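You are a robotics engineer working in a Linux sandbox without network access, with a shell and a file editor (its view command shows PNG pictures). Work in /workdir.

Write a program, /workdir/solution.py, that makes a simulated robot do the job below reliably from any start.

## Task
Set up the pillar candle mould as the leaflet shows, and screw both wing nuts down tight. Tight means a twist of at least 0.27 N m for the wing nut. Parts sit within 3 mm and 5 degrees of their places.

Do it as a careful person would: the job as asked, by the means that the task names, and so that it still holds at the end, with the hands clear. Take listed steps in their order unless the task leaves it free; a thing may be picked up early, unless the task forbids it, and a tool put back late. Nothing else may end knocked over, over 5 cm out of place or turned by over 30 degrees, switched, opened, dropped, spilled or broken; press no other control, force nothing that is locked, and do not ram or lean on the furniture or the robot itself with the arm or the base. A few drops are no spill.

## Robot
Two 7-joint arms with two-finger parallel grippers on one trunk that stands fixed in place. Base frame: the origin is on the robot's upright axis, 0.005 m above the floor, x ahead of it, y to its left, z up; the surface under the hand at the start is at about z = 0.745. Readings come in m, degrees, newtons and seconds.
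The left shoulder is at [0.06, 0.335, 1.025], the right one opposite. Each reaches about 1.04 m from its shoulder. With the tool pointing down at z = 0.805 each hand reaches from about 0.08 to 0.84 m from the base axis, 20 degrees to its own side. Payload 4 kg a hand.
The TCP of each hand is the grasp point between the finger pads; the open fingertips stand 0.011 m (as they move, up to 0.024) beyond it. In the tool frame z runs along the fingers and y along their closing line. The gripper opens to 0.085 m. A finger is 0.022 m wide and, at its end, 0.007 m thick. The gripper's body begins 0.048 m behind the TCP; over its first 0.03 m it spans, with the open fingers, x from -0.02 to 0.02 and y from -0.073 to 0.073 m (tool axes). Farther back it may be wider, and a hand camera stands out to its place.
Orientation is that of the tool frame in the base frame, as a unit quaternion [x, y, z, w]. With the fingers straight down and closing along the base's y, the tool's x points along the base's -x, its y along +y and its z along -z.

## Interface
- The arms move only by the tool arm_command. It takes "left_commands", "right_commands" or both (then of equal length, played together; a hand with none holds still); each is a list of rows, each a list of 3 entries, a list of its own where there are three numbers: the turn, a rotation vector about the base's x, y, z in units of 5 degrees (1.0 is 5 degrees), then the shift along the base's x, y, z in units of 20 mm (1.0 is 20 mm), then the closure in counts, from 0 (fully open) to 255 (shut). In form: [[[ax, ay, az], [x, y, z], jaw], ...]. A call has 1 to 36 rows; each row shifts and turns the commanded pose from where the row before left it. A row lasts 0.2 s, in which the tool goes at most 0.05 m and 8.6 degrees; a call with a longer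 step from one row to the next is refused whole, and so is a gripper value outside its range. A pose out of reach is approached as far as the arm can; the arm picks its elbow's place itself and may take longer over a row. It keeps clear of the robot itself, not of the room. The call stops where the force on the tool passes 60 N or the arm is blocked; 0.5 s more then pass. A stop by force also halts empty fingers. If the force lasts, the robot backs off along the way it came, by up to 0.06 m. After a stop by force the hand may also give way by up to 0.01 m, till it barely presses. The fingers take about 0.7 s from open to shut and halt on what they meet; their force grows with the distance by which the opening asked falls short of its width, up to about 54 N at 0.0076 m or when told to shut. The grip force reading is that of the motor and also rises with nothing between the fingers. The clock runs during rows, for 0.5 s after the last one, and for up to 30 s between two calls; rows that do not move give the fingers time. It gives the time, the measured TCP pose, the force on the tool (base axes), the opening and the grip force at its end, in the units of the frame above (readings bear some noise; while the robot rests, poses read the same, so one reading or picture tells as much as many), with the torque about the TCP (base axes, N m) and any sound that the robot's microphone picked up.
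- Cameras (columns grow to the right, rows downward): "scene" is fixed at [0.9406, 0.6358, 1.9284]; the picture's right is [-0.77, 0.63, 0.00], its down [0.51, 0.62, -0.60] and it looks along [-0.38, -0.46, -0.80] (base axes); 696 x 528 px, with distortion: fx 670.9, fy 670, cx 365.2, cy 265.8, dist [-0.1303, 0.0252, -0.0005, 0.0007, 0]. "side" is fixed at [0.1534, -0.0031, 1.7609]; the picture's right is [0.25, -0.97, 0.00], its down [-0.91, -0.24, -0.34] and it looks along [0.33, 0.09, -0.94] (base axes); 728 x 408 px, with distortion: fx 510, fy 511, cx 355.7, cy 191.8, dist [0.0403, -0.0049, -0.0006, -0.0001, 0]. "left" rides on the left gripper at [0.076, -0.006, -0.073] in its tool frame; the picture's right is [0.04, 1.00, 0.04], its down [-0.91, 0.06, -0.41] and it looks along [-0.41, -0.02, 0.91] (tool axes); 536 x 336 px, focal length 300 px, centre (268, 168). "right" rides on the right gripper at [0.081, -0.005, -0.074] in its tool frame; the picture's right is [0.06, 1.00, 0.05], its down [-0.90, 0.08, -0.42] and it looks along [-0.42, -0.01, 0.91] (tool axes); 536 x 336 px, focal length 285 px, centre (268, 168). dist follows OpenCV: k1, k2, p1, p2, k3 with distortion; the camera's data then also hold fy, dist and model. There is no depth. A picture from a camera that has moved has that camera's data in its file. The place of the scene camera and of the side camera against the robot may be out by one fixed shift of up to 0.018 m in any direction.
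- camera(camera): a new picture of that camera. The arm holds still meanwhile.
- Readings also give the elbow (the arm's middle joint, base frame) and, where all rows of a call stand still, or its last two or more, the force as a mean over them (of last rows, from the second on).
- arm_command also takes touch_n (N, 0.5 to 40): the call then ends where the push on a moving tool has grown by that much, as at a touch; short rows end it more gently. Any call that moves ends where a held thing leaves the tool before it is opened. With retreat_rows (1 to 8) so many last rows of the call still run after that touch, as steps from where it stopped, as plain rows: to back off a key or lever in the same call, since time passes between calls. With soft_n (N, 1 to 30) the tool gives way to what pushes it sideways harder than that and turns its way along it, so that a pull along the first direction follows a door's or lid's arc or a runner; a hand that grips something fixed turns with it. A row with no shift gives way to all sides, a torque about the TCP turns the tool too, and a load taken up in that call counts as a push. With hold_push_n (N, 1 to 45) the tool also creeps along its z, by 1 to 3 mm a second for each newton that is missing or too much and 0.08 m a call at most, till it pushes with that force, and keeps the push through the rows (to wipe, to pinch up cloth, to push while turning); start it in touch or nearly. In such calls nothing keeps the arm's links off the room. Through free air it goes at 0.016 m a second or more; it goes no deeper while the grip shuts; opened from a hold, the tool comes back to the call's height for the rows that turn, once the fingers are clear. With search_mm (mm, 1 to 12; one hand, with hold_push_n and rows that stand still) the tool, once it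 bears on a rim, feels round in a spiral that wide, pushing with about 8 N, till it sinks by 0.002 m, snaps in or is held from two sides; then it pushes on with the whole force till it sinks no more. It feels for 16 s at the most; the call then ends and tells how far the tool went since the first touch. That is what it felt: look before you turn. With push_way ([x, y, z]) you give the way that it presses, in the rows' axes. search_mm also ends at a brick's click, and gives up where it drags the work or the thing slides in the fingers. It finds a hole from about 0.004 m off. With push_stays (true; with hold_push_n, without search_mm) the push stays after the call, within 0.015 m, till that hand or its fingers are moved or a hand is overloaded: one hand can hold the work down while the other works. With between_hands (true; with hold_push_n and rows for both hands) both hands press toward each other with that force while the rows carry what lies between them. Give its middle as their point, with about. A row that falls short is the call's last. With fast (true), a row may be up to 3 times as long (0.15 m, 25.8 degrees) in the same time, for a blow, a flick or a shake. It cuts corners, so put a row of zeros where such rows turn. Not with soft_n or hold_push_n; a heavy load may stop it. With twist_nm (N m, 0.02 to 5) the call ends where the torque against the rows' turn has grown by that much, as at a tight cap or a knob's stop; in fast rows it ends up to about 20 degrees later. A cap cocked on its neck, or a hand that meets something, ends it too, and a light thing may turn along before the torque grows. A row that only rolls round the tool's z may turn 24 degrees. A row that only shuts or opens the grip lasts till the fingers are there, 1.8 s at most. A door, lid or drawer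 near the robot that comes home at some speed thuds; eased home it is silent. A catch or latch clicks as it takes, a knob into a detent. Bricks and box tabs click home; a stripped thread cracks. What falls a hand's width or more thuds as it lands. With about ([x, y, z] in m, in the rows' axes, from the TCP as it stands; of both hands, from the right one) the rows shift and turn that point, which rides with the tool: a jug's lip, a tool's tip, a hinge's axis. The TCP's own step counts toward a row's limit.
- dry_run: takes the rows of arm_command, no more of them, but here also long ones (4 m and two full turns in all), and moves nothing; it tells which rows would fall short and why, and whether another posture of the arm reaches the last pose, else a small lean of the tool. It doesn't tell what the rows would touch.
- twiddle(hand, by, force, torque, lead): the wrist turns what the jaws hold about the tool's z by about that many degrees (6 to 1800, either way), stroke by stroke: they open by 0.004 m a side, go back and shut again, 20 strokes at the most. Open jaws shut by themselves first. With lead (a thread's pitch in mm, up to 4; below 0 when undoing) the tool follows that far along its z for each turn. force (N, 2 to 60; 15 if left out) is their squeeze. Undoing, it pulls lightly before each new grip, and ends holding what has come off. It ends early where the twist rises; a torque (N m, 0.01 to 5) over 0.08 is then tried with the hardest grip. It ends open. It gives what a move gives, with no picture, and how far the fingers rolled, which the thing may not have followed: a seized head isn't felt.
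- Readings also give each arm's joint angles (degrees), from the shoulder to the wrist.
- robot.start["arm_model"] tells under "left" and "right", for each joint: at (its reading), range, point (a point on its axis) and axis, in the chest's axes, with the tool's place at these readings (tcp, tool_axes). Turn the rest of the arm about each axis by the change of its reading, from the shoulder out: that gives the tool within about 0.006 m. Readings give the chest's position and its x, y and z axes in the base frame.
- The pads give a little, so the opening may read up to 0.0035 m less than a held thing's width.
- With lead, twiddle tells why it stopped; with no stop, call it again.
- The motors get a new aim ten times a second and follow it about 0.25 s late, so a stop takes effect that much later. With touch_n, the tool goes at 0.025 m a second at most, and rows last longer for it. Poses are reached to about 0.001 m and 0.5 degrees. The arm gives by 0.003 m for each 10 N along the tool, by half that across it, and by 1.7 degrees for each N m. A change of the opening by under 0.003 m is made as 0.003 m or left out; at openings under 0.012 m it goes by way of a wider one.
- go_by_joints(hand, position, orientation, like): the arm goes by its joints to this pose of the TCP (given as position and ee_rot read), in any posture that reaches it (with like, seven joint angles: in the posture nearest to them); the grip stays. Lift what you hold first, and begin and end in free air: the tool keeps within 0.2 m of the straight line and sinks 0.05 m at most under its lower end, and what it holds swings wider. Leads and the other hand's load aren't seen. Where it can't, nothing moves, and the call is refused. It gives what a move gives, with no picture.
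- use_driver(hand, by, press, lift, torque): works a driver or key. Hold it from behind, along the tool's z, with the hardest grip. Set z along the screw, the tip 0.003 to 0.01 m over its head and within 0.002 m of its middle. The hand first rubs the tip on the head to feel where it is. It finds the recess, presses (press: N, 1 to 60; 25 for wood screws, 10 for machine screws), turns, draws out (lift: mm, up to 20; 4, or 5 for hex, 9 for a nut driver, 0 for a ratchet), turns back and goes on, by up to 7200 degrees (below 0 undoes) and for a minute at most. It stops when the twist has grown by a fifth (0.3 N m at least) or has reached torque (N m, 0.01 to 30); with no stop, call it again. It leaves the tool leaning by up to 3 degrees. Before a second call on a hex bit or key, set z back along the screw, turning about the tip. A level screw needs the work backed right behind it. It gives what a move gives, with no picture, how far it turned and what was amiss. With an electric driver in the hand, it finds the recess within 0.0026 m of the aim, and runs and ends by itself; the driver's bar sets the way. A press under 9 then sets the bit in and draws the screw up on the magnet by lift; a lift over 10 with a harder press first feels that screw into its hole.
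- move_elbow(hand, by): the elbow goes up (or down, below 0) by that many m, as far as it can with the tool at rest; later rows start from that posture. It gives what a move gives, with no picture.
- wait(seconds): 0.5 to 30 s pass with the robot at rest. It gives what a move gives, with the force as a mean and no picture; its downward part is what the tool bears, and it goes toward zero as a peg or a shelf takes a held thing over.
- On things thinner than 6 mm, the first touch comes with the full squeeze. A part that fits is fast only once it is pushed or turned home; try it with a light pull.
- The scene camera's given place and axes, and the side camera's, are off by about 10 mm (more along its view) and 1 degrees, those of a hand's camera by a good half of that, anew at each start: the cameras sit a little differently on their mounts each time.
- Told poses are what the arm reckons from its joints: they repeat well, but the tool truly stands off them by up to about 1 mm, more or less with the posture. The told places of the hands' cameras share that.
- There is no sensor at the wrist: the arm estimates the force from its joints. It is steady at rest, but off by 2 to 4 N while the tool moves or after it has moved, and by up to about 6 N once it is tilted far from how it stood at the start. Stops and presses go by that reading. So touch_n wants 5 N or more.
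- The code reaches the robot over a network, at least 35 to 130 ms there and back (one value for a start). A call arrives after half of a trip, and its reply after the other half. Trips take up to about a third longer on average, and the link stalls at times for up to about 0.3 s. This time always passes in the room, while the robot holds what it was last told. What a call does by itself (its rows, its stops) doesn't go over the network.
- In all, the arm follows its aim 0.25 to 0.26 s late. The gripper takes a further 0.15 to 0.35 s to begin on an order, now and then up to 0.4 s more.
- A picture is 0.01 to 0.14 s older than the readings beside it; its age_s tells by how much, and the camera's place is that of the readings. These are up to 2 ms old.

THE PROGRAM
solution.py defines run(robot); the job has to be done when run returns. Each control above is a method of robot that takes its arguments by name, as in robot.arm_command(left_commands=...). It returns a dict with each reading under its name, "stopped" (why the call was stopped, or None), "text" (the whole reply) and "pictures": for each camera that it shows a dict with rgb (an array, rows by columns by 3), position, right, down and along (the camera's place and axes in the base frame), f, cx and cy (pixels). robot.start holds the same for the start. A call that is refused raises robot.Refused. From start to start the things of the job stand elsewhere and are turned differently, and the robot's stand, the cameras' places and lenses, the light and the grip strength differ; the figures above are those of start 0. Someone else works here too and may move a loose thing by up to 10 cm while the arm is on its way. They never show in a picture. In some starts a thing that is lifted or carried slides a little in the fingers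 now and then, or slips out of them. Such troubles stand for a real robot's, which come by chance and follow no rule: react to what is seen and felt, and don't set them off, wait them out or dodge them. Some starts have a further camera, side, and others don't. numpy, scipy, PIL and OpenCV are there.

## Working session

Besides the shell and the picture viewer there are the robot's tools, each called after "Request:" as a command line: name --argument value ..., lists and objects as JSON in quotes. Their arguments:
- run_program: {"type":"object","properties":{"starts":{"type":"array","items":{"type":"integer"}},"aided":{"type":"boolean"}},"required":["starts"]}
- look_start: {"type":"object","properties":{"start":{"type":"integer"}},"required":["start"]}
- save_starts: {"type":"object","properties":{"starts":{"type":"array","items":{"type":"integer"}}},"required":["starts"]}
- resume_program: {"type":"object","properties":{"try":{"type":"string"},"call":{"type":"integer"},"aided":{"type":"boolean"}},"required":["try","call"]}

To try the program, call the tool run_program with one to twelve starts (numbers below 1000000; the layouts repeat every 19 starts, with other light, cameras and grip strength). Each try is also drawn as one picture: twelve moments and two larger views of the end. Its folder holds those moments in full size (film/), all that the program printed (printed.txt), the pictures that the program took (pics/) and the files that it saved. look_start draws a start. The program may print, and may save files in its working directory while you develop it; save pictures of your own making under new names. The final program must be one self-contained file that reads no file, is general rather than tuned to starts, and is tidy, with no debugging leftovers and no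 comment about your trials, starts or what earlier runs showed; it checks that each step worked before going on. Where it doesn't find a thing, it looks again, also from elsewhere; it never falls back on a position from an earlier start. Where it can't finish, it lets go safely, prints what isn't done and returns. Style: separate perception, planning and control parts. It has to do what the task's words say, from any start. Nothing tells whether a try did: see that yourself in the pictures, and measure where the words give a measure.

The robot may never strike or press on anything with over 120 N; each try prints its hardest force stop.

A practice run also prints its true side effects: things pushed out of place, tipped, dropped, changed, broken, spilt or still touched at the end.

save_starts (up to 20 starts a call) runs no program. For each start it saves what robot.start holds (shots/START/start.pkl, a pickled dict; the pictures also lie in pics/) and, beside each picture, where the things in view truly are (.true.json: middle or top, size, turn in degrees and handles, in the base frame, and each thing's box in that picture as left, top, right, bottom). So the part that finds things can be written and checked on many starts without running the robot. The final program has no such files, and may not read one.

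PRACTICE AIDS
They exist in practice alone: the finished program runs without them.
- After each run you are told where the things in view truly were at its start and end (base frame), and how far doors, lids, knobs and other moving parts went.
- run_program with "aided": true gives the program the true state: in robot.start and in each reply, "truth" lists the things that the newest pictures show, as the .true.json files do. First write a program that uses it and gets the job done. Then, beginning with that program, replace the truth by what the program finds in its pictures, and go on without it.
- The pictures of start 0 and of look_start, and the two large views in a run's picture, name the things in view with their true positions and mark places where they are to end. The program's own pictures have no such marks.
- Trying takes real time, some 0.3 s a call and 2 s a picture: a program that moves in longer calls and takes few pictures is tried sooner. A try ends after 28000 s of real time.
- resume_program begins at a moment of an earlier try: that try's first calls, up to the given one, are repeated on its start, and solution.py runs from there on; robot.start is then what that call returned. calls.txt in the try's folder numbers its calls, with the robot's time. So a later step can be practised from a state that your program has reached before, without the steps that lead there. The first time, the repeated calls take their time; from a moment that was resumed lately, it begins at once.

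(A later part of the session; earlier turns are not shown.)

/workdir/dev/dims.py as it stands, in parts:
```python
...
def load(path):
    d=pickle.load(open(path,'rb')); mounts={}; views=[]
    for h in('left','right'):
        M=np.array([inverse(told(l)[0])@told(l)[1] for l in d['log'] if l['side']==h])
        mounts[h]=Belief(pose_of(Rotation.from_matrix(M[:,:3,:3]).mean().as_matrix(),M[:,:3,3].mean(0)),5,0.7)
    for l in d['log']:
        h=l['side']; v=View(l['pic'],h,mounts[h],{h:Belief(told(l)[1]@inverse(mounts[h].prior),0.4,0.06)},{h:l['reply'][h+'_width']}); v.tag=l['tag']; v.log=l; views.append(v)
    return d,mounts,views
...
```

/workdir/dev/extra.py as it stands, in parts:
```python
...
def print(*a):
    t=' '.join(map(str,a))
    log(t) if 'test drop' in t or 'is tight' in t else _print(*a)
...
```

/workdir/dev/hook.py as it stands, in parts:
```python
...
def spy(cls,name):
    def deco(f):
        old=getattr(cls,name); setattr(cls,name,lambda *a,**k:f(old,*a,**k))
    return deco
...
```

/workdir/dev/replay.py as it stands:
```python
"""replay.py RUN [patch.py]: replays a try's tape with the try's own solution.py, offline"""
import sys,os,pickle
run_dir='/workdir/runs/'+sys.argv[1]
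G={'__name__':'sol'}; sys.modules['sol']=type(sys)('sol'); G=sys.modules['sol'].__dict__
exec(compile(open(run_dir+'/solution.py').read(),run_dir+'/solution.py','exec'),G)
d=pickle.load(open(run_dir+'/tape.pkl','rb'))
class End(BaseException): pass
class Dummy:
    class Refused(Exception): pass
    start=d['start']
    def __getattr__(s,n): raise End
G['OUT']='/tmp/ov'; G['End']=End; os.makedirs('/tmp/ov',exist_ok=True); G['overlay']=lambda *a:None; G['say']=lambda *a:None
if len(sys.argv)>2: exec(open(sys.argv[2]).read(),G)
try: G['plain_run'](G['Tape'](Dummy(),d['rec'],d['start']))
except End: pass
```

Request:
run_program --starts '[57,58,59,60,62,65,67,69,70,71,73,75]' --aided true

```text
start 57: the program ran to its end; ended at 2216 s after 1301 calls; force stops 0; side effects: none; picture: runs/029_start57/film.png
truly, at the start (base frame, m): mould base middle [0.547, -0.068, 0.808], turned 105.0 degrees; wick pin middle [0.474, 0.194, 0.813], turned -152.0 degrees; mould half middle [0.492, 0.377, 0.804], turned 47.0 degrees; mould half middle [0.557, 0.354, 0.804], turned -4.0 degrees; clamp band middle [0.49, -0.258, 0.767], turned 121.0 degrees; top bar middle [0.698, -0.285, 0.77], turned 48.0 degrees; wing nut middle [0.535, -0.189, 0.762], turned -172.0 degrees; wing nut middle [0.627, -0.182, 0.762], turned 124.0 degrees; mould clamp board middle [0.612, -0.299, 0.755], turned -88.0 degrees; mould half board middle [0.59, 0.278, 0.751], turned -94.0 degrees
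truly, at the end (base frame, m): mould base middle [0.547, -0.068, 0.808], turned 105.0 degrees; wick pin middle [0.546, -0.068, 0.809], turned -167.0 degrees; mould half middle [0.55, -0.081, 0.804], turned -74.0 degrees; mould half middle [0.543, -0.055, 0.804], turned 106.0 degrees; clamp band middle [0.847, -0.345, 0.066], turned 153.0 degrees; top bar middle [0.698, -0.285, 0.77], turned 48.0 degrees; wing nut middle [0.535, -0.189, 0.762], turned -172.0 degrees; wing nut middle [0.627, -0.182, 0.762], turned 124.0 degrees; mould half board middle [0.59, 0.278, 0.751], turned -94.0 degrees
#265 Setback: the half does not go into its seat.
#470 Setback: the band is not where it was thought to be.
#585 Setback: the band is not where it was thought to be.
#700 Setback: the band is not where it was thought to be.
#812 Setback: the band is not where it was thought to be.
#917 Setback: the band is not where it was thought to be.
#1022 Setback: the band is not where it was thought to be.
#1047 Setback: the band is not where it was thought to be.
#1154 Setback: the band is not where it was thought to be.
#1265 Setback: the band is not where it was thought to be.
#1301 CRASH RuntimeError('too many calls')

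start 58: the program ran to its end; ended at 1252 s after 804 calls; force stops 0; side effects: none; picture: runs/029_start58/film.png
truly, at the start (base frame, m): mould base middle [0.517, -0.042, 0.814], turned -172.0 degrees; wick pin middle [0.644, 0.299, 0.818], turned 12.0 degrees; mould half middle [0.42, 0.143, 0.81], turned 108.0 degrees; mould half middle [0.646, 0.2, 0.81], turned 118.0 degrees; clamp band middle [0.376, -0.263, 0.773], turned -147.0 degrees; top bar middle [0.575, -0.351, 0.775], turned -85.0 degrees; wing nut middle [0.501, -0.445, 0.768], turned 140.0 degrees; wing nut middle [0.442, -0.384, 0.768], turned -98.0 degrees; mould clamp board middle [0.49, -0.358, 0.76], turned -85.0 degrees; mould half board middle [0.551, 0.225, 0.756], turned -107.0 degrees; mould leaflet middle [0.782, -0.105, 0.883], turned -96.0 degrees
truly, at the end (base frame, m): mould base middle [0.517, -0.042, 0.814], turned -172.0 degrees; wick pin middle [0.517, -0.041, 0.816], turned -53.0 degrees; mould half middle [0.503, -0.043, 0.811], turned -173.0 degrees; mould half middle [0.53, -0.04, 0.811], turned 7.0 degrees; clamp band middle [0.517, -0.042, 0.817], turned -173.0 degrees; top bar middle [0.517, -0.042, 0.865], turned -172.0 degrees; wing nut middle [0.457, -0.05, 0.886], turned 35.0 degrees; wing nut middle [0.577, -0.034, 0.886], turned 30.0 degrees
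#804 The mould is set up and both wing nuts are tight.

start 59: the program ran to its end; ended at 1258 s after 782 calls; force stops 0; side effects: mould yoke was dropped, not set down; mould half was dropped, not set down; picture: runs/029_start59/film.png
truly, at the start (base frame, m): mould base middle [0.551, 0.136, 0.812], turned -145.0 degrees; wick pin middle [0.53, 0.468, 0.816], turned 166.0 degrees; mould half middle [0.392, 0.373, 0.807], turned 97.0 degrees; mould half middle [0.542, 0.337, 0.807], turned 140.0 degrees; clamp band middle [0.446, -0.133, 0.77], turned 146.0 degrees; top bar middle [0.627, -0.139, 0.772], turned -90.0 degrees; wing nut middle [0.456, -0.25, 0.765], turned -106.0 degrees; wing nut middle [0.533, -0.252, 0.765], turned 70.0 degrees; mould half board middle [0.48, 0.45, 0.753], turned -84.0 degrees; mould clamp board middle [0.546, -0.139, 0.758], turned -90.0 degrees; mould leaflet middle [0.783, 0.179, 0.881], turned -83.0 degrees
truly, at the end (base frame, m): mould base middle [0.551, 0.137, 0.812], turned -145.0 degrees; wick pin middle [0.551, 0.137, 0.813], turned 121.0 degrees; mould half middle [0.563, 0.145, 0.808], turned 35.0 degrees; mould half middle [0.54, 0.129, 0.808], turned -145.0 degrees; clamp band middle [0.552, 0.137, 0.814], turned -145.0 degrees; top bar middle [0.551, 0.137, 0.862], turned 35.0 degrees; wing nut middle [0.502, 0.102, 0.885], turned 44.0 degrees; wing nut middle [0.6, 0.171, 0.885], turned -17.0 degrees
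#443 Setback: the band is not where it was thought to be.
#560 Setback: the part left the fingers.
#782 The mould is set up and both wing nuts are tight.

start 60: the program ran to its end; ended at 1159 s after 721 calls; force stops 0; side effects: mould half was dropped, not set down; mould half was dropped, not set down; picture: runs/029_start60/film.png
truly, at the start (base frame, m): mould base middle [0.544, -0.131, 0.819], turned 72.0 degrees; wick pin middle [0.659, 0.142, 0.824], turned 87.0 degrees; mould half middle [0.533, 0.188, 0.815], turned 35.0 degrees; mould half middle [0.501, 0.105, 0.815], turned -120.0 degrees; clamp band middle [0.417, -0.278, 0.779], turned 124.0 degrees; top bar middle [0.579, -0.395, 0.782], turned 42.0 degrees; wing nut middle [0.632, -0.434, 0.774], turned 94.0 degrees; wing nut middle [0.515, -0.395, 0.774], turned -23.0 degrees; mould clamp board middle [0.512, -0.379, 0.767], turned -108.0 degrees; mould half board middle [0.566, 0.188, 0.762], turned -110.0 degrees
truly, at the end (base frame, m): mould base middle [0.544, -0.131, 0.819], turned 72.0 degrees; wick pin middle [0.544, -0.131, 0.82], turned -169.0 degrees; mould half middle [0.548, -0.118, 0.816], turned 72.0 degrees; mould half middle [0.54, -0.143, 0.816], turned -108.0 degrees; clamp band middle [0.544, -0.13, 0.821], turned 72.0 degrees; top bar middle [0.545, -0.131, 0.868], turned 72.0 degrees; wing nut middle [0.526, -0.187, 0.89], turned 16.0 degrees; wing nut middle [0.562, -0.075, 0.889], turned -153.0 degrees
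#459 Setback: the bar is no longer where it was.
#481 Setback: the bar is no longer where it was.
#721 The mould is set up and both wing nuts are tight.

start 62: the program ran to its end; ended at 2288 s after 1301 calls; force stops 0; side effects: none; picture: runs/029_start62/film.png
truly, at the start (base frame, m): mould base middle [0.64, 0.13, 0.805], turned 149.0 degrees; wick pin middle [0.462, 0.272, 0.81], turned 93.0 degrees; mould half middle [0.57, 0.487, 0.802], turned -93.0 degrees; mould half middle [0.503, 0.374, 0.802], turned -168.0 degrees; clamp band middle [0.466, -0.118, 0.765], turned -22.0 degrees; top bar middle [0.68, -0.136, 0.768], turned -94.0 degrees; wing nut middle [0.637, -0.256, 0.761], turned -5.0 degrees; wing nut middle [0.576, -0.118, 0.761], turned -130.0 degrees; mould half board middle [0.54, 0.401, 0.749], turned -80.0 degrees; mould clamp board middle [0.601, -0.13, 0.753], turned -94.0 degrees
truly, at the end (base frame, m): mould base middle [0.64, 0.13, 0.805], turned 149.0 degrees; wick pin middle [0.664, 0.116, 0.809], turned 69.0 degrees; mould half middle [0.626, 0.363, 0.802], turned -161.0 degrees; mould half middle [0.645, 0.128, 0.796], turned 149.0 degrees; clamp band middle [0.466, -0.118, 0.765], turned -22.0 degrees; top bar middle [0.68, -0.136, 0.768], turned -94.0 degrees; wing nut middle [0.637, -0.256, 0.761], turned -5.0 degrees; wing nut middle [0.576, -0.118, 0.761], turned -130.0 degrees; mould clamp board middle [0.601, -0.13, 0.753], turned -94.0 degrees; mould leaflet middle [0.872, 0.152, 0.876], turned -85.0 degrees
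#139 Setback: the part left the fingers.
#225 Setback: the pin is not where it was thought to be.
#313 Setback: the pin is not where it was thought to be.
#394 Setback: the pin is not where it was thought to be.
#489 Setback: the pin is not where it was thought to be.
#544 Setback: the pin is not where it was thought to be.
#635 Setback: the pin is not where it was thought to be.
#697 Setback: the pin is not where it was thought to be.
#782 Setback: the pin is not where it was thought to be.
#866 Setback: the pin is not where it was thought to be.
#956 Setback: the pin is not where it was thought to be.
#1047 Setback: the pin is not where it was thought to be.
#1127 Setback: the pin is not where it was thought to be.
#1206 Setback: the pin is not where it was thought to be.
#1269 Setback: the pin is not where it was thought to be.
#1289 Setback: the pin is not where it was thought to be.
#1301 CRASH RuntimeError('too many calls')

start 65: the program ran to its end; ended at 896 s after 556 calls; force stops 0; side effects: mould half was dropped, not set down; mould pin was dropped, not set down; picture: runs/029_start65/film.png
truly, at the start (base frame, m): mould base middle [0.518, -0.137, 0.822], turned 160.0 degrees; wick pin middle [0.557, 0.172, 0.827], turned 50.0 degrees; mould half middle [0.565, 0.061, 0.818], turned -48.0 degrees; mould half middle [0.432, 0.245, 0.818], turned -98.0 degrees; clamp band middle [0.352, -0.443, 0.781], turned 147.0 degrees; top bar middle [0.559, -0.368, 0.784], turned 86.0 degrees; wing nut middle [0.443, -0.288, 0.776], turned -143.0 degrees; wing nut middle [0.424, -0.411, 0.776], turned -134.0 degrees; mould clamp board middle [0.47, -0.393, 0.768], turned -72.0 degrees; mould half board middle [0.464, 0.148, 0.764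], turned -82.0 degrees; mould leaflet middle [0.751, -0.119, 0.891], turned -91.0 degrees
truly, at the end (base frame, m): mould base middle [0.519, -0.139, 0.822], turned 161.0 degrees; wick pin middle [0.519, -0.139, 0.824], turned 15.0 degrees; mould half middle [0.532, -0.144, 0.819], turned -19.0 degrees; mould half middle [0.506, -0.135, 0.819], turned 161.0 degrees; clamp band middle [0.519, -0.139, 0.825], turned 161.0 degrees; top bar middle [0.519, -0.138, 0.873], turned -19.0 degrees; wing nut middle [0.576, -0.159, 0.894], turned -162.0 degrees; wing nut middle [0.462, -0.119, 0.895], turned -153.0 degrees; black bag middle [0.188, 0.714, 0.957], its own corners [[0.053, 0.52, 0.957], [0.316, 0.516, 0.959], [0.323, 0.916, 0.956], [0.059, 0.92, 0.956]], 100% lying open; mould clamp board middle [0.47, -0.393, 0.768], turned -72.0 degrees
#556 The mould is set up and both wing nuts are tight.

start 67: the program ran to its end; ended at 1011 s after 618 calls; force stops 0; side effects: none; picture: runs/029_start67/film.png
truly, at the start (base frame, m): mould base middle [0.441, -0.041, 0.815], turned -100.0 degrees; wick pin middle [0.396, 0.144, 0.82], turned -162.0 degrees; mould half middle [0.521, 0.188, 0.81], turned -33.0 degrees; mould half middle [0.567, 0.322, 0.81], turned 44.0 degrees; clamp band middle [0.396, -0.226, 0.769], turned 133.0 degrees; top bar middle [0.5, -0.344, 0.769], turned 24.0 degrees; wing nut middle [0.433, -0.469, 0.764], turned -2.0 degrees; wing nut middle [0.516, -0.239, 0.763], turned -90.0 degrees; mould clamp board middle [0.43, -0.355, 0.757], turned -99.0 degrees; mould half board middle [0.472, 0.222, 0.754], turned -105.0 degrees; mould leaflet middle [0.716, -0.101, 0.881], turned -92.0 degrees
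truly, at the end (base frame, m): mould base middle [0.439, -0.042, 0.815], turned -100.0 degrees; wick pin middle [0.439, -0.042, 0.817], turned -156.0 degrees; mould half middle [0.441, -0.028, 0.812], turned 80.0 degrees; mould half middle [0.436, -0.056, 0.812], turned -100.0 degrees; clamp band middle [0.439, -0.042, 0.818], turned 80.0 degrees; top bar middle [0.439, -0.042, 0.868], turned 80.0 degrees; wing nut middle [0.45, 0.02, 0.891], turned -138.0 degrees; wing nut middle [0.428, -0.105, 0.891], turned -149.0 degrees; mould clamp board middle [0.43, -0.355, 0.757], turned -99.0 degrees
#93 Setback: the pin is no longer where it was.
#618 The mould is set up and both wing nuts are tight.

start 69: the program ran to its end; ended at 1089 s after 681 calls; force stops 0; side effects: none; picture: runs/029_start69/film.png
truly, at the start (base frame, m): mould base middle [0.581, -0.038, 0.82], turned 15.0 degrees; wick pin middle [0.659, 0.268, 0.825], turned 163.0 degrees; mould half middle [0.563, 0.327, 0.816], turned -63.0 degrees; mould half middle [0.531, 0.268, 0.816], turned 14.0 degrees; clamp band middle [0.558, -0.218, 0.78], turned 127.0 degrees; top bar middle [0.632, -0.333, 0.779], turned -39.0 degrees; wing nut middle [0.437, -0.416, 0.776], turned -11.0 degrees; wing nut middle [0.458, -0.221, 0.775], turned -17.0 degrees; mould clamp board middle [0.567, -0.323, 0.768], turned -98.0 degrees; mould half board middle [0.654, 0.272, 0.764], turned -98.0 degrees
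truly, at the end (base frame, m): mould base middle [0.581, -0.038, 0.82], turned 15.0 degrees; wick pin middle [0.581, -0.037, 0.821], turned 145.0 degrees; mould half middle [0.594, -0.034, 0.817], turned 15.0 degrees; mould half middle [0.568, -0.041, 0.817], turned -165.0 degrees; clamp band middle [0.581, -0.037, 0.822], turned -166.0 degrees; top bar middle [0.581, -0.037, 0.868], turned 15.0 degrees; wing nut middle [0.637, -0.023, 0.89], turned -152.0 degrees; wing nut middle [0.525, -0.053, 0.89], turned 31.0 degrees
#126 Setback: the part left the fingers.
#275 Setback: stopped in row 1 (left hand): the arm was blocked (upper arm on something outside); the commanded pose is now the measured one.
#295 Setback: the part left the fingers.
#380 Setback: the part left the fingers.
#681 The mould is set up and both wing nuts are tight.

start 70: the program ran to its end; ended at 2115 s after 1301 calls; force stops 0; side effects: none; picture: runs/029_start70/film.png
truly, at the start (base frame, m): mould base middle [0.524, -0.129, 0.821], turned -99.0 degrees; wick pin middle [0.53, 0.095, 0.826], turned 24.0 degrees; mould half middle [0.482, 0.238, 0.817], turned 143.0 degrees; mould half middle [0.391, 0.107, 0.817], turned -132.0 degrees; clamp band middle [0.391, -0.379, 0.78], turned -65.0 degrees; top bar middle [0.587, -0.368, 0.782], turned -86.0 degrees; wing nut middle [0.382, -0.286, 0.775], turned 63.0 degrees; wing nut middle [0.484, -0.518, 0.765], turned 173.0 degrees; mould clamp board middle [0.507, -0.374, 0.768], turned -86.0 degrees; mould half board middle [0.514, 0.143, 0.764], turned -97.0 degrees
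truly, at the end (base frame, m): mould base middle [0.524, -0.129, 0.821], turned -99.0 degrees; wick pin middle [0.524, -0.129, 0.823], turned 25.0 degrees; mould half middle [0.527, -0.116, 0.818], turned 81.0 degrees; mould half middle [0.522, -0.142, 0.818], turned -99.0 degrees; clamp band middle [0.525, -0.129, 0.824], turned -99.0 degrees; top bar middle [0.524, -0.129, 0.871], turned 81.0 degrees; wing nut middle [0.382, -0.286, 0.775], turned 63.0 degrees; wing nut middle [0.484, -0.518, 0.765], turned 173.0 degrees; mould clamp board middle [0.507, -0.374, 0.768], turned -86.0 degrees; black bag middle [0.257, 0.709, 0.957], its own corners [[0.116, 0.52, 0.957], [0.378, 0.507, 0.96], [0.398, 0.906, 0.957], [0.135, 0.919, 0.957]], 100% lying open
#443 Setback: the bar is not where it was thought to be.
#486 Setback: the bar is not where it was thought to be.
#581 Setback: the bar is not where it was thought to be.
#674 Setback: the bar is not where it was thought to be.
#775 Setback: the bar is not where it was thought to be.
#878 Setback: the bar is not where it was thought to be.
#974 Setback: the bar is not where it was thought to be.
#1076 Setback: the bar is not where it was thought to be.
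#1173 Setback: the bar is not where it was thought to be.
#1301 CRASH RuntimeError('too many calls')

start 71: the program ran to its end; ended at 1076 s after 672 calls; force stops 0; side effects: none; picture: runs/029_start71/film.png
truly, at the start (base frame, m): mould base middle [0.525, 0.068, 0.812], turned -46.0 degrees; wick pin middle [0.576, 0.431, 0.816], turned 77.0 degrees; mould half middle [0.677, 0.355, 0.807], turned 179.0 degrees; mould half middle [0.457, 0.396, 0.807], turned 154.0 degrees; clamp band middle [0.437, -0.279, 0.766], turned 35.0 degrees; top bar middle [0.637, -0.217, 0.768], turned -77.0 degrees; wing nut middle [0.45, -0.099, 0.751], turned -17.0 degrees; wing nut middle [0.604, -0.101, 0.761], turned -163.0 degrees; mould clamp board middle [0.554, -0.236, 0.754], turned -77.0 degrees; mould half board middle [0.555, 0.345, 0.75], turned -84.0 degrees
truly, at the end (base frame, m): mould base middle [0.524, 0.067, 0.812], turned -46.0 degrees; wick pin middle [0.524, 0.067, 0.813], turned -7.0 degrees; mould half middle [0.514, 0.077, 0.808], turned 134.0 degrees; mould half middle [0.534, 0.057, 0.808], turned -46.0 degrees; clamp band middle [0.524, 0.067, 0.814], turned 134.0 degrees; top bar middle [0.524, 0.067, 0.864], turned -46.0 degrees; wing nut middle [0.48, 0.113, 0.887], turned -27.0 degrees; wing nut middle [0.568, 0.022, 0.887], turned 36.0 degrees
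#264 Setback: the half does not go into its seat.
#472 Setback: the fingers did not get the bar.
#520 Setback: the nut is not where it was thought to be.
#672 The mould is set up and both wing nuts are tight.

start 73: the program ran to its end; ended at 1426 s after 892 calls; force stops 0; side effects: mould half was dropped, not set down; mould band was dropped, not set down; picture: runs/029_start73/film.png
truly, at the start (base frame, m): mould base middle [0.591, -0.095, 0.808], turned 166.0 degrees; wick pin middle [0.772, 0.284, 0.813], turned 131.0 degrees; mould half middle [0.763, 0.098, 0.804], turned 169.0 degrees; mould half middle [0.654, 0.142, 0.804], turned 157.0 degrees; clamp band middle [0.518, -0.292, 0.764], turned -142.0 degrees; top bar middle [0.708, -0.322, 0.766], turned 95.0 degrees; wing nut middle [0.626, -0.395, 0.76], turned 115.0 degrees; wing nut middle [0.666, -0.397, 0.759], turned -111.0 degrees; mould clamp board middle [0.635, -0.335, 0.752], turned -90.0 degrees; mould half board middle [0.663, 0.192, 0.749], turned -97.0 degrees
truly, at the end (base frame, m): mould base middle [0.591, -0.095, 0.808], turned 166.0 degrees; wick pin middle [0.591, -0.095, 0.809], turned 87.0 degrees; mould half middle [0.605, -0.098, 0.804], turned -14.0 degrees; mould half middle [0.578, -0.091, 0.804], turned 166.0 degrees; clamp band middle [0.591, -0.095, 0.81], turned 166.0 degrees; top bar middle [0.592, -0.095, 0.859], turned -15.0 degrees; wing nut middle [0.651, -0.11, 0.882], turned -159.0 degrees; wing nut middle [0.532, -0.08, 0.882], turned 28.0 degrees
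#892 The mould is set up and both wing nuts are tight.

start 75: the program ran to its end; ended at 947 s after 609 calls; force stops 0; side effects: none; picture: runs/029_start75/film.png
truly, at the start (base frame, m): mould base middle [0.525, -0.014, 0.81], turned 53.0 degrees; wick pin middle [0.403, 0.179, 0.816], turned -38.0 degrees; mould half middle [0.438, 0.329, 0.807], turned 116.0 degrees; mould half middle [0.565, 0.189, 0.807], turned -168.0 degrees; clamp band middle [0.445, -0.448, 0.767], turned -23.0 degrees; top bar middle [0.645, -0.313, 0.774], turned -91.0 degrees; wing nut middle [0.524, -0.455, 0.755], turned -98.0 degrees; wing nut middle [0.549, -0.334, 0.766], turned -171.0 degrees; mould clamp board middle [0.559, -0.311, 0.759], turned -91.0 degrees; mould leaflet middle [0.815, -0.025, 0.881], turned -84.0 degrees; mould half board middle [0.5, 0.29, 0.754], turned -92.0 degrees
truly, at the end (base frame, m): mould base middle [0.525, -0.014, 0.81], turned 53.0 degrees; wick pin middle [0.525, -0.013, 0.812], turned -50.0 degrees; mould half middle [0.517, -0.024, 0.807], turned -127.0 degrees; mould half middle [0.533, -0.003, 0.807], turned 53.0 degrees; clamp band middle [0.525, -0.014, 0.813], turned 53.0 degrees; top bar middle [0.525, -0.013, 0.859], turned -127.0 degrees; wing nut middle [0.56, 0.033, 0.88], turned -145.0 degrees; wing nut middle [0.49, -0.06, 0.88], turned 32.0 degrees
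#192 Setback: the part left the fingers.
#609 The mould is set up and both wing nuts are tight.
```

```bash
cd /workdir; p(){ awk -v a=$2 -v b=$3 '{ if (substr($1,1,1)=="#") n=substr($1,2)+0; if (n>=a && n<=b) print }' runs/029_start$1/ov/log.txt | grep -v "stock \[\]" | cut -c1-190; }; echo == 70; p 70 385 490; echo == 57; p 57 395 475; echo == 69; p 69 245 296; echo == 62; p 62 150 230
```

```text
== 70
#429 670s stock ['bar [566.7 -148.] t86']
#435 682s seat False bar 0.51 [-9.6 -42.1 -88.2] err [33.6 52. -35.1] t84/51 mould True 0.70 [1.1 -0.1 0.4] -0.0 err [0.6 0.3 0.5] pin 0.67 half 0.63 half 0.76 band 0.69
#435 682s relocate bar 0.33 2 moved [-10.6 -17.2 -5.5] err [25.1 31.8 -37.9] t6/51
#438 690s seat False bar 0.38 [-9.9 -42.3 -89.8] err [33.8 51.6 -36.6] t87/51 mould True 0.72 [-0.1 -0. 0.1] -0.1 err [0.6 0.2 0.6] pin 0.69 half 0.64 half 0.74 band 0.73
#438 690s relocate bar 0.28 3 moved [-2. 2.6 -4.5] err [33.7 51.6 -36.8] t87/51
#443 704s seat False bar 0.38 [-9.5 -41.9 -90.9] err [33.4 52.2 -37.7] t85/51 mould True 0.73 [0. 0. -0.] 0.1 err [0.6 0.2 0.6] pin 0.70 half 0.64 half 0.72 band 0.75
#443 704s relocate bar 0.28 4 moved [-3. 3.5 -15.5] err [32.7 52.5 -47.9] t87/51
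Setback: the bar is not where it was thought to be.
#470 754s stock ['bar [529.7 -177.6] t8']
#477 766s seat False bar 0.34 [-45.8 -13. -96.] err [-1. 20.5 -42.7] t9/51 mould True 0.73 [-0.1 0.3 0.1] 0.1 err [0.5 -0.2 0.6] pin 0.67 half 0.58 half 0.74 band 0.56
#477 766s relocate bar 0.40 2 moved [11.3 13. 11.8] err [10. 32.4 -29.3] t5/51
#481 775s seat False bar 0.31 [-42.6 -12.5 -101.2] err [-1. 23.6 -48.1] t8/51 mould True 0.68 [-0. 0. -0.2] -0.0 err [0.5 -0.2 0.4] pin 0.66 half 0.55 half 0.71 band 0.56
#481 775s relocate bar 0.29 3 moved [31.6 33.4 -8.5] err [30.3 52.7 -49.6] t76/51
#486 787s seat False bar 0.27 [-45.1 -12.6 -94.] err [-1.2 21.2 -41.1] t8/51 mould True 0.67 [-0. -0.1 -0.2] 0.0 err [0.5 -0.3 0.2] pin 0.66 half 0.57 half 0.71 band 0.53
#486 787s relocate bar 0.35 4 moved [6.3 -3.8 1.8] err [4.9 15.6 -39.3] t5/51
Setback: the bar is not where it was thought to be.
== 57
#457 720s stock ['band [533.2 -70.9] t90']
#464 732s seat False band 0.59 [2.5 13.8 -27.] err [-313.8 275.5 716.8] t90/0 mould True 0.73 [1. -0.5 0.6] 0.1 err [0.1 -0.2 -0.8] pin 0.65 half 0.73 half 0.55
#464 732s relocate band 0.46 2 moved [-2.2 7.3 -5.9] err [-316. 281.4 716.9] t88/0
#467 738s seat False band 0.46 [1.6 13.7 -26.5] err [-313.5 274.7 717.2] t90/0 mould True 0.78 [0. 0. -0.1] -0.0 err [0.1 -0.2 -0.9] pin 0.65 half 0.68 half 0.53
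#467 738s relocate band 0.26 3 moved [7.9 -18.7 -1.1] err [-305.9 255.4 721.6] t89/0
#470 745s seat False band 0.42 [1.6 13.7 -26.5] err [-313.5 274.8 717.2] t90/0 mould True 0.79 [0.1 -0. -0.1] -0.0 err [0.1 -0.1 -1.1] pin 0.62 half 0.71 half 0.57
#470 745s relocate band 0.22 4 moved [-0.2 -4. 2.7] err [-314. 270.1 725.4] t89/0
Setback: the band is not where it was thought to be.
== 69
#254 383s relocate half 0.67 2 moved [0. -0.3 0.7] err [0. -1.3 0.6] t90/90
#254 383s plan left w46.8 lean 37>53 seat None to [532.5 62.7 758.8] t0 2s
#261 401s confirm True 0.83 [-0.3 -0.2 -0.9] err [-0.3 -1.4 -0.3] t90/90
#266 408s pick w46.8 [0.3 -0.1 0.6]
#271 423s feel True [0.8 0.9 6.6] f [1.2 -3.4 0.7]
#275 429s !! stopped:stopped in row 1 (left hand): the arm was blocked (upper arm on something outside); the commanded pose is now the measured one
Setback: stopped in row 1 (left hand): the arm was blocked (upper arm on something outside); the commanded pose is now the measured one.
#287 442s relocate half 0.56 2 moved [-0. -0.1 0.6] err [-0. -1.1 1.1] t0/0
#287 442s plan left w46.8 lean 0>0 seat 1 to [580.5 -39. 770.7] t0 0s
#291 448s confirm True 0.80 [0.2 -0.3 0.2] err [0.2 -1.4 1.3] t0/0
#294 453s pick w46.8 [0.3 -0.2 -0.8]
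#295 455s !! stopped:stopped in row 5 (left hand): the held thing left the tool; the commanded pose is now the measured one
Setback: the part left the fingers.
== 62
#157 237s relocate half 0.80 2 moved [-0.5 -0.5 1.2] err [0.4 -0.9 -0.2] t0/0
#157 237s plan left w46.8 lean 0>0 seat 0 to [640.5 129.2 755.] t0 0s
#163 247s confirm True 0.90 [0. 0.2 -0.] err [0.4 -0.7 -0.2] t0/0
#166 252s pick w46.8 [0. 0.2 -0.8]
#168 258s CHAOS half [610.2 338.7 772.6]
Setback: test drop half.
#180 270s stock ['half [626.5 362.5] t0']
#188 280s relocate half 0.64 2 moved [-0.1 -0.4 0.] err [0.1 -1.4 -0.4] t0/0
#188 280s plan left w46.8 lean 0>0 seat 0 to [640.5 129.2 755.] t0 0s
#194 288s confirm True 0.74 [0.2 0.1 0.1] err [0.3 -1.2 -0.3] t0/0
#197 294s pick w46.8 [-0.6 -0.4 0.2]
#201 302s CHAOS half [599.5 123.2 888.7]
#202 303s !! heard:thud
Setback: test drop half.
#220 335s seat False pin 0.06 [-0.4 15. -1.2] err [-30.9 0.1 -3.6] t5/28 mould True 0.58 [-0.3 -0.3 -0.1] 0.1 err [0.6 -0.9 -0.3]
#220 335s relocate pin 0.33 2 moved [28.1 11.5 -22.1] err [4.4 24.9 -24.1] t88/28
#225 345s seat False pin 0.13 [8.4 7.2 7.8] err [-34.4 11.1 5.1] t1/28 mould True 0.56 [-0. 0.2 -0.2] -0.0 err [0.6 -1.1 -0.5]
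#225 345s relocate pin 0.18 3 moved [1.4 -32.6 3.8] err [-22.3 -19.2 1.9] t3/28
Setback: the pin is not where it was thought to be.
```

```bash
cd /workdir; p(){ awk -v a=$2 -v b=$3 '{ if (substr($1,1,1)=="#") n=substr($1,2)+0; if (n>=a && n<=b) print }' runs/029_start$1/ov/log.txt | grep -v "stock \[\]" | cut -c1-190; }; echo == 70; p 70 300 385; echo == 57; p 57 260 395; cat > /tmp/c69.py <<'E'
import pickle,numpy as np
np.set_printoptions(precision=0,suppress=True,linewidth=200)
d=pickle.load(open('runs/029_start69/tape.pkl','rb'))
for i,(n,k,r) in enumerate(d['rec'],1):
    if 266<=i<=280 and not isinstance(r,str) and n!='camera': print(i,n,np.array(r['left_position'])*1e3,np.array(r['left_elbow'])*1e3,np.array(r['left_joint angles']),np.array(r['left_ft_force']),len(k.get('left_commands',[])),(r['stopped'] or '')[:30])
E
python3 /tmp/c69.py; grep -h "blocked" runs/02[3-9]*/ov/log.txt | cut -c1-140; ls runs/029_start70/pics | tail -3; grep -c . runs/029_start70/calls.txt
```

```text
== 70
#302 477s pick w54.4 [0.2 -0.5 -0.5]
#307 492s load band 0.71 [-0.2 0.1 0.1] [0.2 0.2 -0.1] err [0.8 -0.4 -0.2] t1/1
#307 492s mould True 0.80 [0.4 -0.2 0.6] -0.0 err [0.7 -0.4 0.6]
#309 496s feel True [0.3 -0.7 3.4] f [-0.8 1.2 2.]
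#322 514s seat True band 0.86 [-0.1 -0.6 0.1] err [0.3 -0.9 0.] t0/0 mould True 0.82 [-0.3 -0.1 -0.3] 0.0 err [0.7 -0.7 0.3] pin 0.77 half 0.64 half 0.80
A band is in its seat.
#328 521s relocate bar 0.89 2 moved [-0.2 -0.1 0.6] err [-0.1 -0.7 -0.5] t0/0
#328 521s plan right w19.1 lean 0>0 seat 0 to [524.7 -129.6 866.2] t0 0s
#332 528s confirm True 0.80 [0.4 0.3 0.1] err [0.3 -0.4 -0.4] t0/0
#335 532s pick w19.3 [-0. -0. -0.1]
#339 540s CHAOS bar [516.1 -235. 896.2]
Setback: test drop bar.
== 57
#261 406s load half 0.80 [0. 0. -0.] [-0. 0. -0.] err [-0. -0.5 0.2] t0/0
#261 406s mould True 0.76 [-0.1 0. -0.] 0.0 err [0. -0.3 -1.6]
#264 410s feel True [0.5 0.6 82.8] f [-0.5 1.1 1.9]
Setback: the half does not go into its seat.
#269 427s feel True [0.2 -0.1 5.] f [-2. 1. 0.9]
#287 448s seat False half 0.81 [-10.4 -0.2 0.5] err [0.7 -0. 0.2] t0/0 mould True 0.74 [0.4 0. -0.2] 0.0 err [-0. 0.1 -1.3] pin 0.72
#287 448s relocate half 0.82 2 moved [-3. 10.4 0.4] err [0.7 -0. 0.2] t0/0
#287 448s plan left w47.7 lean 0>0 seat 1 to [547.1 -68.2 756.1] t0 0s
#293 459s confirm True 0.68 [0. -0.4 0.2] err [0.7 -0.4 0.4] t0/0
#296 464s pick w47.6 [0.3 -0.2 0.]
#301 476s load half 0.76 [-0.2 0.1 -0.1] [-0.2 0.1 0.3] err [0.7 -0.4 0.1] t0/0
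#301 476s mould True 0.72 [-0.1 0.1 -0.1] 0.0 err [-0.1 0. -1.4]
#303 479s feel True [-0.1 -0.1 4.8] f [-0.9 0.3 2.1]
#313 490s seat True half 0.83 [-0.3 0.3 0.5] err [1. -0.1 0.1] t0/0 mould True 0.76 [-0.4 -0.1 0.] -0.1 err [0.2 -0.3 -1.4] pin 0.85
A half is in its seat.
#321 500s relocate half 0.71 2 moved [0.6 -0.7 0.] err [0.3 0.4 0.1] t0/0
#321 500s plan left w47.7 lean 0>0 seat 0 to [547.1 -67.9 756.1] t0 0s
#327 507s confirm True 0.77 [0.2 -0.4 0.3] err [0.5 -0. 0.3] t0/0
#330 512s pick w47.6 [-0.3 0.3 0.5]
#337 534s load half 0.74 [-0.5 0.1 -0.2] [0.1 0.2 -0.2] err [-0. 0.8 -0.3] t0/0
#337 534s mould True 0.73 [0.6 0.3 0.] 0.1 err [-0.3 0.2 -1.4]
#339 537s feel True [0. -0.2 5.1] f [-1. 1.2 1.2]
#351 554s seat True half 0.76 [-0.1 -0.1 0.5] err [0.2 0.3 0.2] t0/0 mould True 0.72 [-0.1 -0.1 -0.] -0.1 err [-0.2 0.2 -1.4] pin 0.70 half 0.70
A half is in its seat.
#359 569s relocate band 0.83 2 moved [-0.4 -0.4 1.1] err [0.3 -1. -0.1] t0/0
#359 569s plan right w54.5 lean 0>0 seat 0 to [546.8 -67.8 798.8] t0 1s
#363 574s confirm True 0.85 [-0.2 -0. -0.2] err [0.1 -1. -0.4] t0/0
#366 578s pick w54.4 [0.1 0.5 -0.7]
#367 584s CHAOS band [453.7 -293.6 794.1]
#369 586s !! heard:thud, thud, thud
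Setback: test drop band.
266 arm_command [494.  55. 782.] [ 286.  108. 1302.] [ 46.  49. -12. 104.  71.  50.  38.] [-1. -3.  5.] 1 
267 arm_command [493.  56. 941.] [ 234.  189. 1381.] [ 41.  32. -20.  98.  56.  63.  60.] [ 2. -4.  0.] 14 
268 go_by_joints [514.  76. 852.] [ 308.  321. 1365.] [  4.  37. -38. 110.  58.  28.  27.] [-0. -3. -0.] 0 
269 go_by_joints [521.  83. 942.] [ 281.  498. 1341.] [-36.  42. -61. 123.  59.  -5.  -6.] [ 0. -4. -1.] 0 
270 arm_command [520.  84. 856.] [ 339.  436. 1321.] [-20.  46. -36. 126.  50. -24.   8.] [-0. -3. -2.] 17 
271 arm_command [521.  84. 845.] [ 349.  431. 1313.] [-18.  47. -33. 127.  49. -27.  10.] [ 1. -3.  1.] 4 stopped in row 4 (left hand): 
272 arm_command [520.  83. 845.] [ 350.  434. 1312.] [-18.  48. -34. 126.  49. -27.  10.] [ 1. -3.  0.] 1 
273 arm_command [506. 108. 867.] [ 319.  464. 1328.] [-26.  44. -38. 129.  55. -24.   6.] [ 1. -3. -0.] 3 
274 arm_command [504. 102. 952.] [ 260.  528. 1338.] [-43.  43. -67. 125.  70.  -2. -14.] [ 2. -3. -0.] 3 
275 arm_command [503.  89. 954.] [ 260.  502. 1353.] [-39.  40. -64. 125.  67.  -4. -14.] [ 1. -3.  0.] 1 stopped in row 1 (left hand): 
276 go_by_joints [489.  60. 996.] [ 185.  393. 1422.] [-23.  20. -59. 119.  31.  12.   4.] [ 1. -4. -0.] 0 
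277 arm_command [490.  61. 996.] [ 185.  394. 1422.] [-23.  20. -59. 119.  31.  12.   4.] [ 1. -4. -0.] 1 
279 go_by_joints [ 618.   44. 1017.] [ 333.  281. 1341.] [ 11.  41. -15.  56.  -9.  76.   9.] [ 1. -2.  0.] 0 
280 arm_command [ 618.   45. 1018.] [ 333.  282. 1342.] [ 11.  41. -15.  56.  -9.  76.   9.] [ 1. -2.  0.] 1 
#275 429s !! stopped:stopped in row 1 (left hand): the arm was blocked (upper arm on something outside); the commanded pose is now the measu
Setback: stopped in row 1 (left hand): the arm was blocked (upper arm on something outside); the commanded pose is now the measured one.
995_right.png
998_right.json
998_right.png
1301
```

View /workdir/runs/029_start69/film.png

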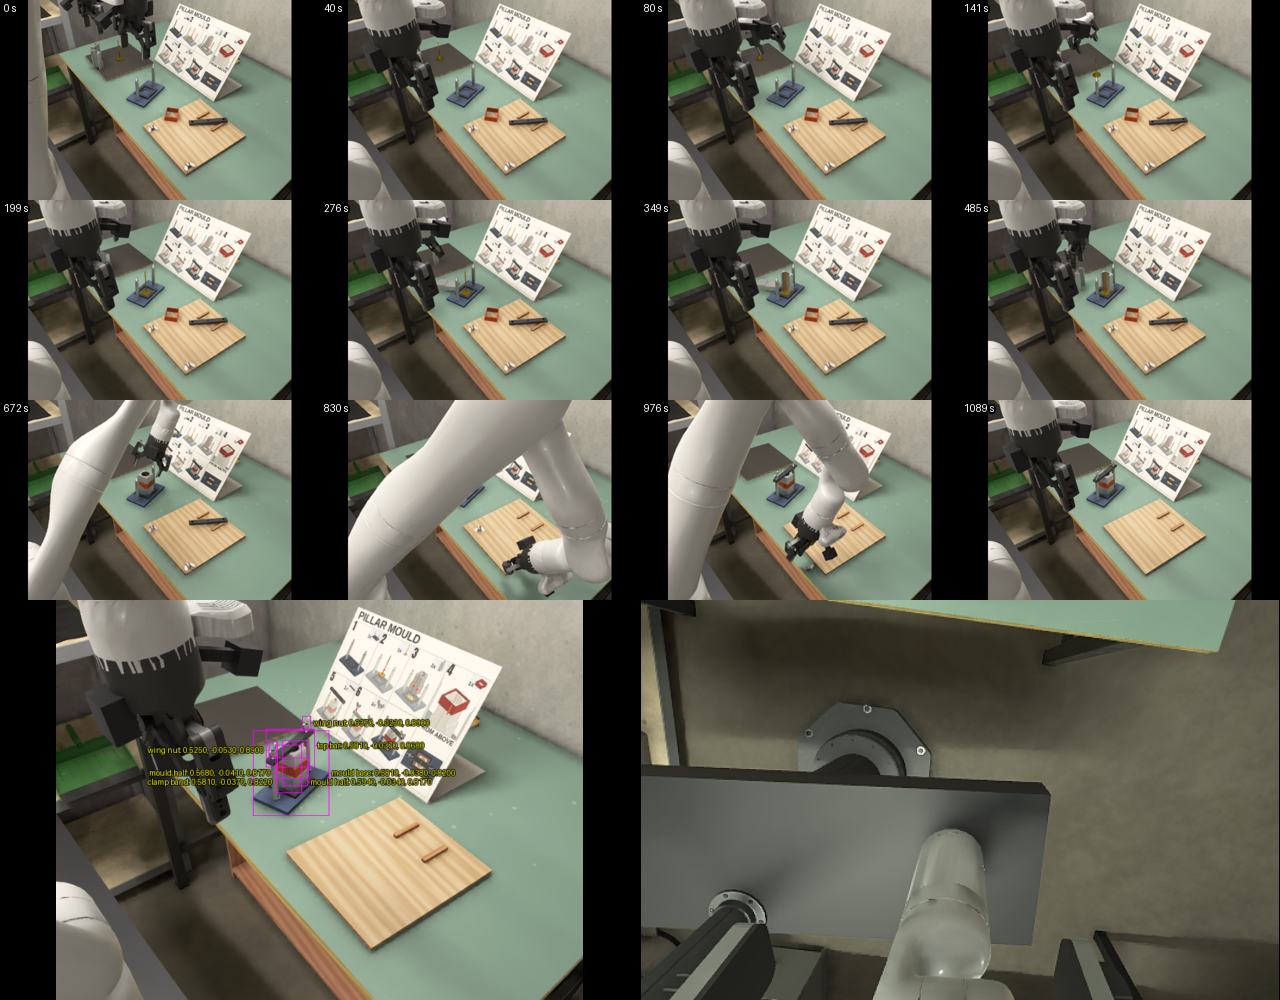

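```bash
cd /workdir; cat > /tmp/p_elb.py <<'E'
print=lambda *a:None
@spy(Scene,'__init__')
def _(old,s,*a):
    old(s,*a); d=pickle.load(open('/workdir/runs/'+sys.argv[1]+'/tape.pkl','rb'))
    R=[(r['left_elbow'][1],i,n,r['left_elbow'][0],r['right_elbow'][1]) for i,(n,k,r) in enumerate(d['rec'],1) if n!='camera' and not isinstance(r,str) and i>3]
    lim=.335+np.clip(s.table.left_end-.05-.335,.055,.2); j=max(r for r in R if r[2]=='go_by_joints'); a=max(R)
    builtins.print(sys.argv[1],int(sys.argv[1][9:])%19,f'end {s.table.left_end:.3f} limit {lim:.3f} start {d["start"]["left_elbow"][1]:.3f} joints {j[0]:.3f} any {a[0]:.3f} #{a[1]} x {a[3]:.2f} right {min(r[4] for r in R):.3f}'); raise End
E
export OMP_NUM_THREADS=1 OPENBLAS_NUM_THREADS=1; ls runs | grep "^02[69]" | xargs -P2 -I{} python3 dev/replay.py {} /tmp/p_elb.py 2>&1 | sort -k2 -n | cut -c1-220; ls runs/029_start57/pics | grep png | awk -F_ '$1>355 && $1<385'; 
```

```text
029_start57 0 end 0.576 limit 0.526 start 0.340 joints 0.450 any 0.450 #124 x 0.24 right -0.503
026_start39 1 end 0.516 limit 0.466 start 0.260 joints 0.377 any 0.377 #78 x 0.28 right -0.514
029_start58 1 end 0.520 limit 0.470 start 0.274 joints 0.444 any 0.478 #217 x 0.32 right -0.525
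026_start40 2 end 0.746 limit 0.535 start 0.417 joints 0.472 any 0.472 #53 x 0.29 right -0.514
029_start59 2 end 0.754 limit 0.535 start 0.393 joints 0.518 any 0.518 #308 x 0.21 right -0.529
029_start60 3 end 0.486 limit 0.436 start 0.261 joints 0.418 any 0.421 #283 x 0.45 right -0.566
026_start42 4 end 0.594 limit 0.535 start 0.340 joints 0.452 any 0.465 #146 x 0.21 right -0.505
026_start43 5 end 0.722 limit 0.535 start 0.468 joints 0.506 any 0.516 #141 x 0.29 right -0.502
029_start62 5 end 0.722 limit 0.535 start 0.455 joints 0.501 any 0.501 #1116 x 0.27 right -0.396
026_start44 6 end 0.626 limit 0.535 start 0.274 joints 0.421 any 0.435 #106 x 0.22 right -0.475
026_start64 7 end 0.540 limit 0.490 start 0.306 joints 0.405 any 0.424 #299 x 0.33 right -0.518
029_start65 8 end 0.478 limit 0.428 start 0.261 joints 0.428 any 0.428 #55 x 0.21 right -0.500
026_start47 9 end 0.708 limit 0.535 start 0.458 joints 0.511 any 0.516 #133 x 0.26 right -0.511
029_start67 10 end 0.544 limit 0.494 start 0.257 joints 0.423 any 0.427 #186 x 0.24 right -0.526
026_start49 11 end 0.468 limit 0.418 start 0.262 joints 0.387 any 0.387 #63 x 0.18 right -0.513
026_start50 12 end 0.550 limit 0.500 start 0.298 joints 0.408 any 0.410 #137 x 0.32 right -0.537
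029_start69 12 end 0.550 limit 0.500 start 0.287 joints 0.498 any 0.528 #274 x 0.26 right -0.537
029_start70 13 end 0.470 limit 0.420 start 0.259 joints 0.404 any 0.404 #375 x 0.26 right -0.515
029_start71 14 end 0.682 limit 0.535 start 0.328 joints 0.457 any 0.464 #67 x 0.31 right -0.444
026_start53 15 end 0.570 limit 0.520 start 0.335 joints 0.363 any 0.364 #93 x 0.28 right -0.519
026_start54 16 end 0.518 limit 0.468 start 0.228 joints 0.414 any 0.414 #61 x 0.43 right -0.465
029_start73 16 end 0.516 limit 0.466 start 0.254 joints 0.413 any 0.435 #219 x 0.38 right -0.535
026_start55 17 end 0.550 limit 0.500 start 0.245 joints 0.408 any 0.409 #95 x 0.34 right -0.531
029_start75 18 end 0.582 limit 0.532 start 0.238 joints 0.476 any 0.476 #140 x 0.28 right -0.534
361_left.png
367_left.png
378_left.png
```

```bash
cd /workdir; ls runs/029_start57/pics | grep png | awk -F_ '$1>350 && $1<395' | tr '\n' ' '; cat > /tmp/c57.py <<'E'
import pickle,numpy as np,cv2
d=pickle.load(open('runs/029_start57/tape.pkl','rb')); I=[]
for i,(n,k,r) in enumerate(d['rec'],1):
    if 355<=i<=382 and n=='camera':
        I.append(r['pictures'][k['camera']]['rgb'][...,::-1]); print(i,[(t['centre'],t['tilt']) for t in r['truth'] if 'band' in t['name']])
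    elif 363<i<372: print(i,n,r['right_position'],r['right_width'],r['right_ft_force'],r.get('heard'))
cv2.imwrite('view/c57.png',np.vstack([np.hstack(I[1:3]),np.hstack(I[3:5])]))
E
python3 /tmp/c57.py
```

```text
352_left.png 355_left.png 361_left.png 367_left.png 378_left.png 387_left.png 392_left.png 356 [([0.49, -0.258, 0.767], 0)]
359 [([0.49, -0.258, 0.767], 0)]
363 [([0.49, -0.258, 0.767], 0)]
364 arm_command [0.4899, -0.2593, 0.8098] 0.0652 [-1.7, -2.5, 0.4] None
365 arm_command [0.4896, -0.2593, 0.7845] 0.0652 [-0.6, -1.5, 0.6] None
366 arm_command [0.4898, -0.2594, 0.786] 0.0544 [-0.8, -0.6, 2.9] None
367 arm_command [0.4897, -0.2587, 0.8242] 0.0544 [-0.8, -3.2, -3.0] None
368 arm_command [0.4899, -0.2588, 0.8242] 0.0628 [-0.2, -2.8, -2.0] None
369 arm_command [0.4898, -0.2587, 0.8241] 0.0628 [-0.1, -2.8, -2.1] thud, thud, thud
370 arm_command [0.4898, -0.2587, 0.8241] 0.0656 [-0.1, -2.8, -2.1] None
371 arm_command [0.49, -0.2594, 0.8486] 0.0656 [-1.1, -1.2, -2.3] None
376 [([0.847, -0.345, 0.066], 0)]
379 [([0.847, -0.345, 0.066], 0)]
382 [([0.847, -0.345, 0.066], 0)]
```

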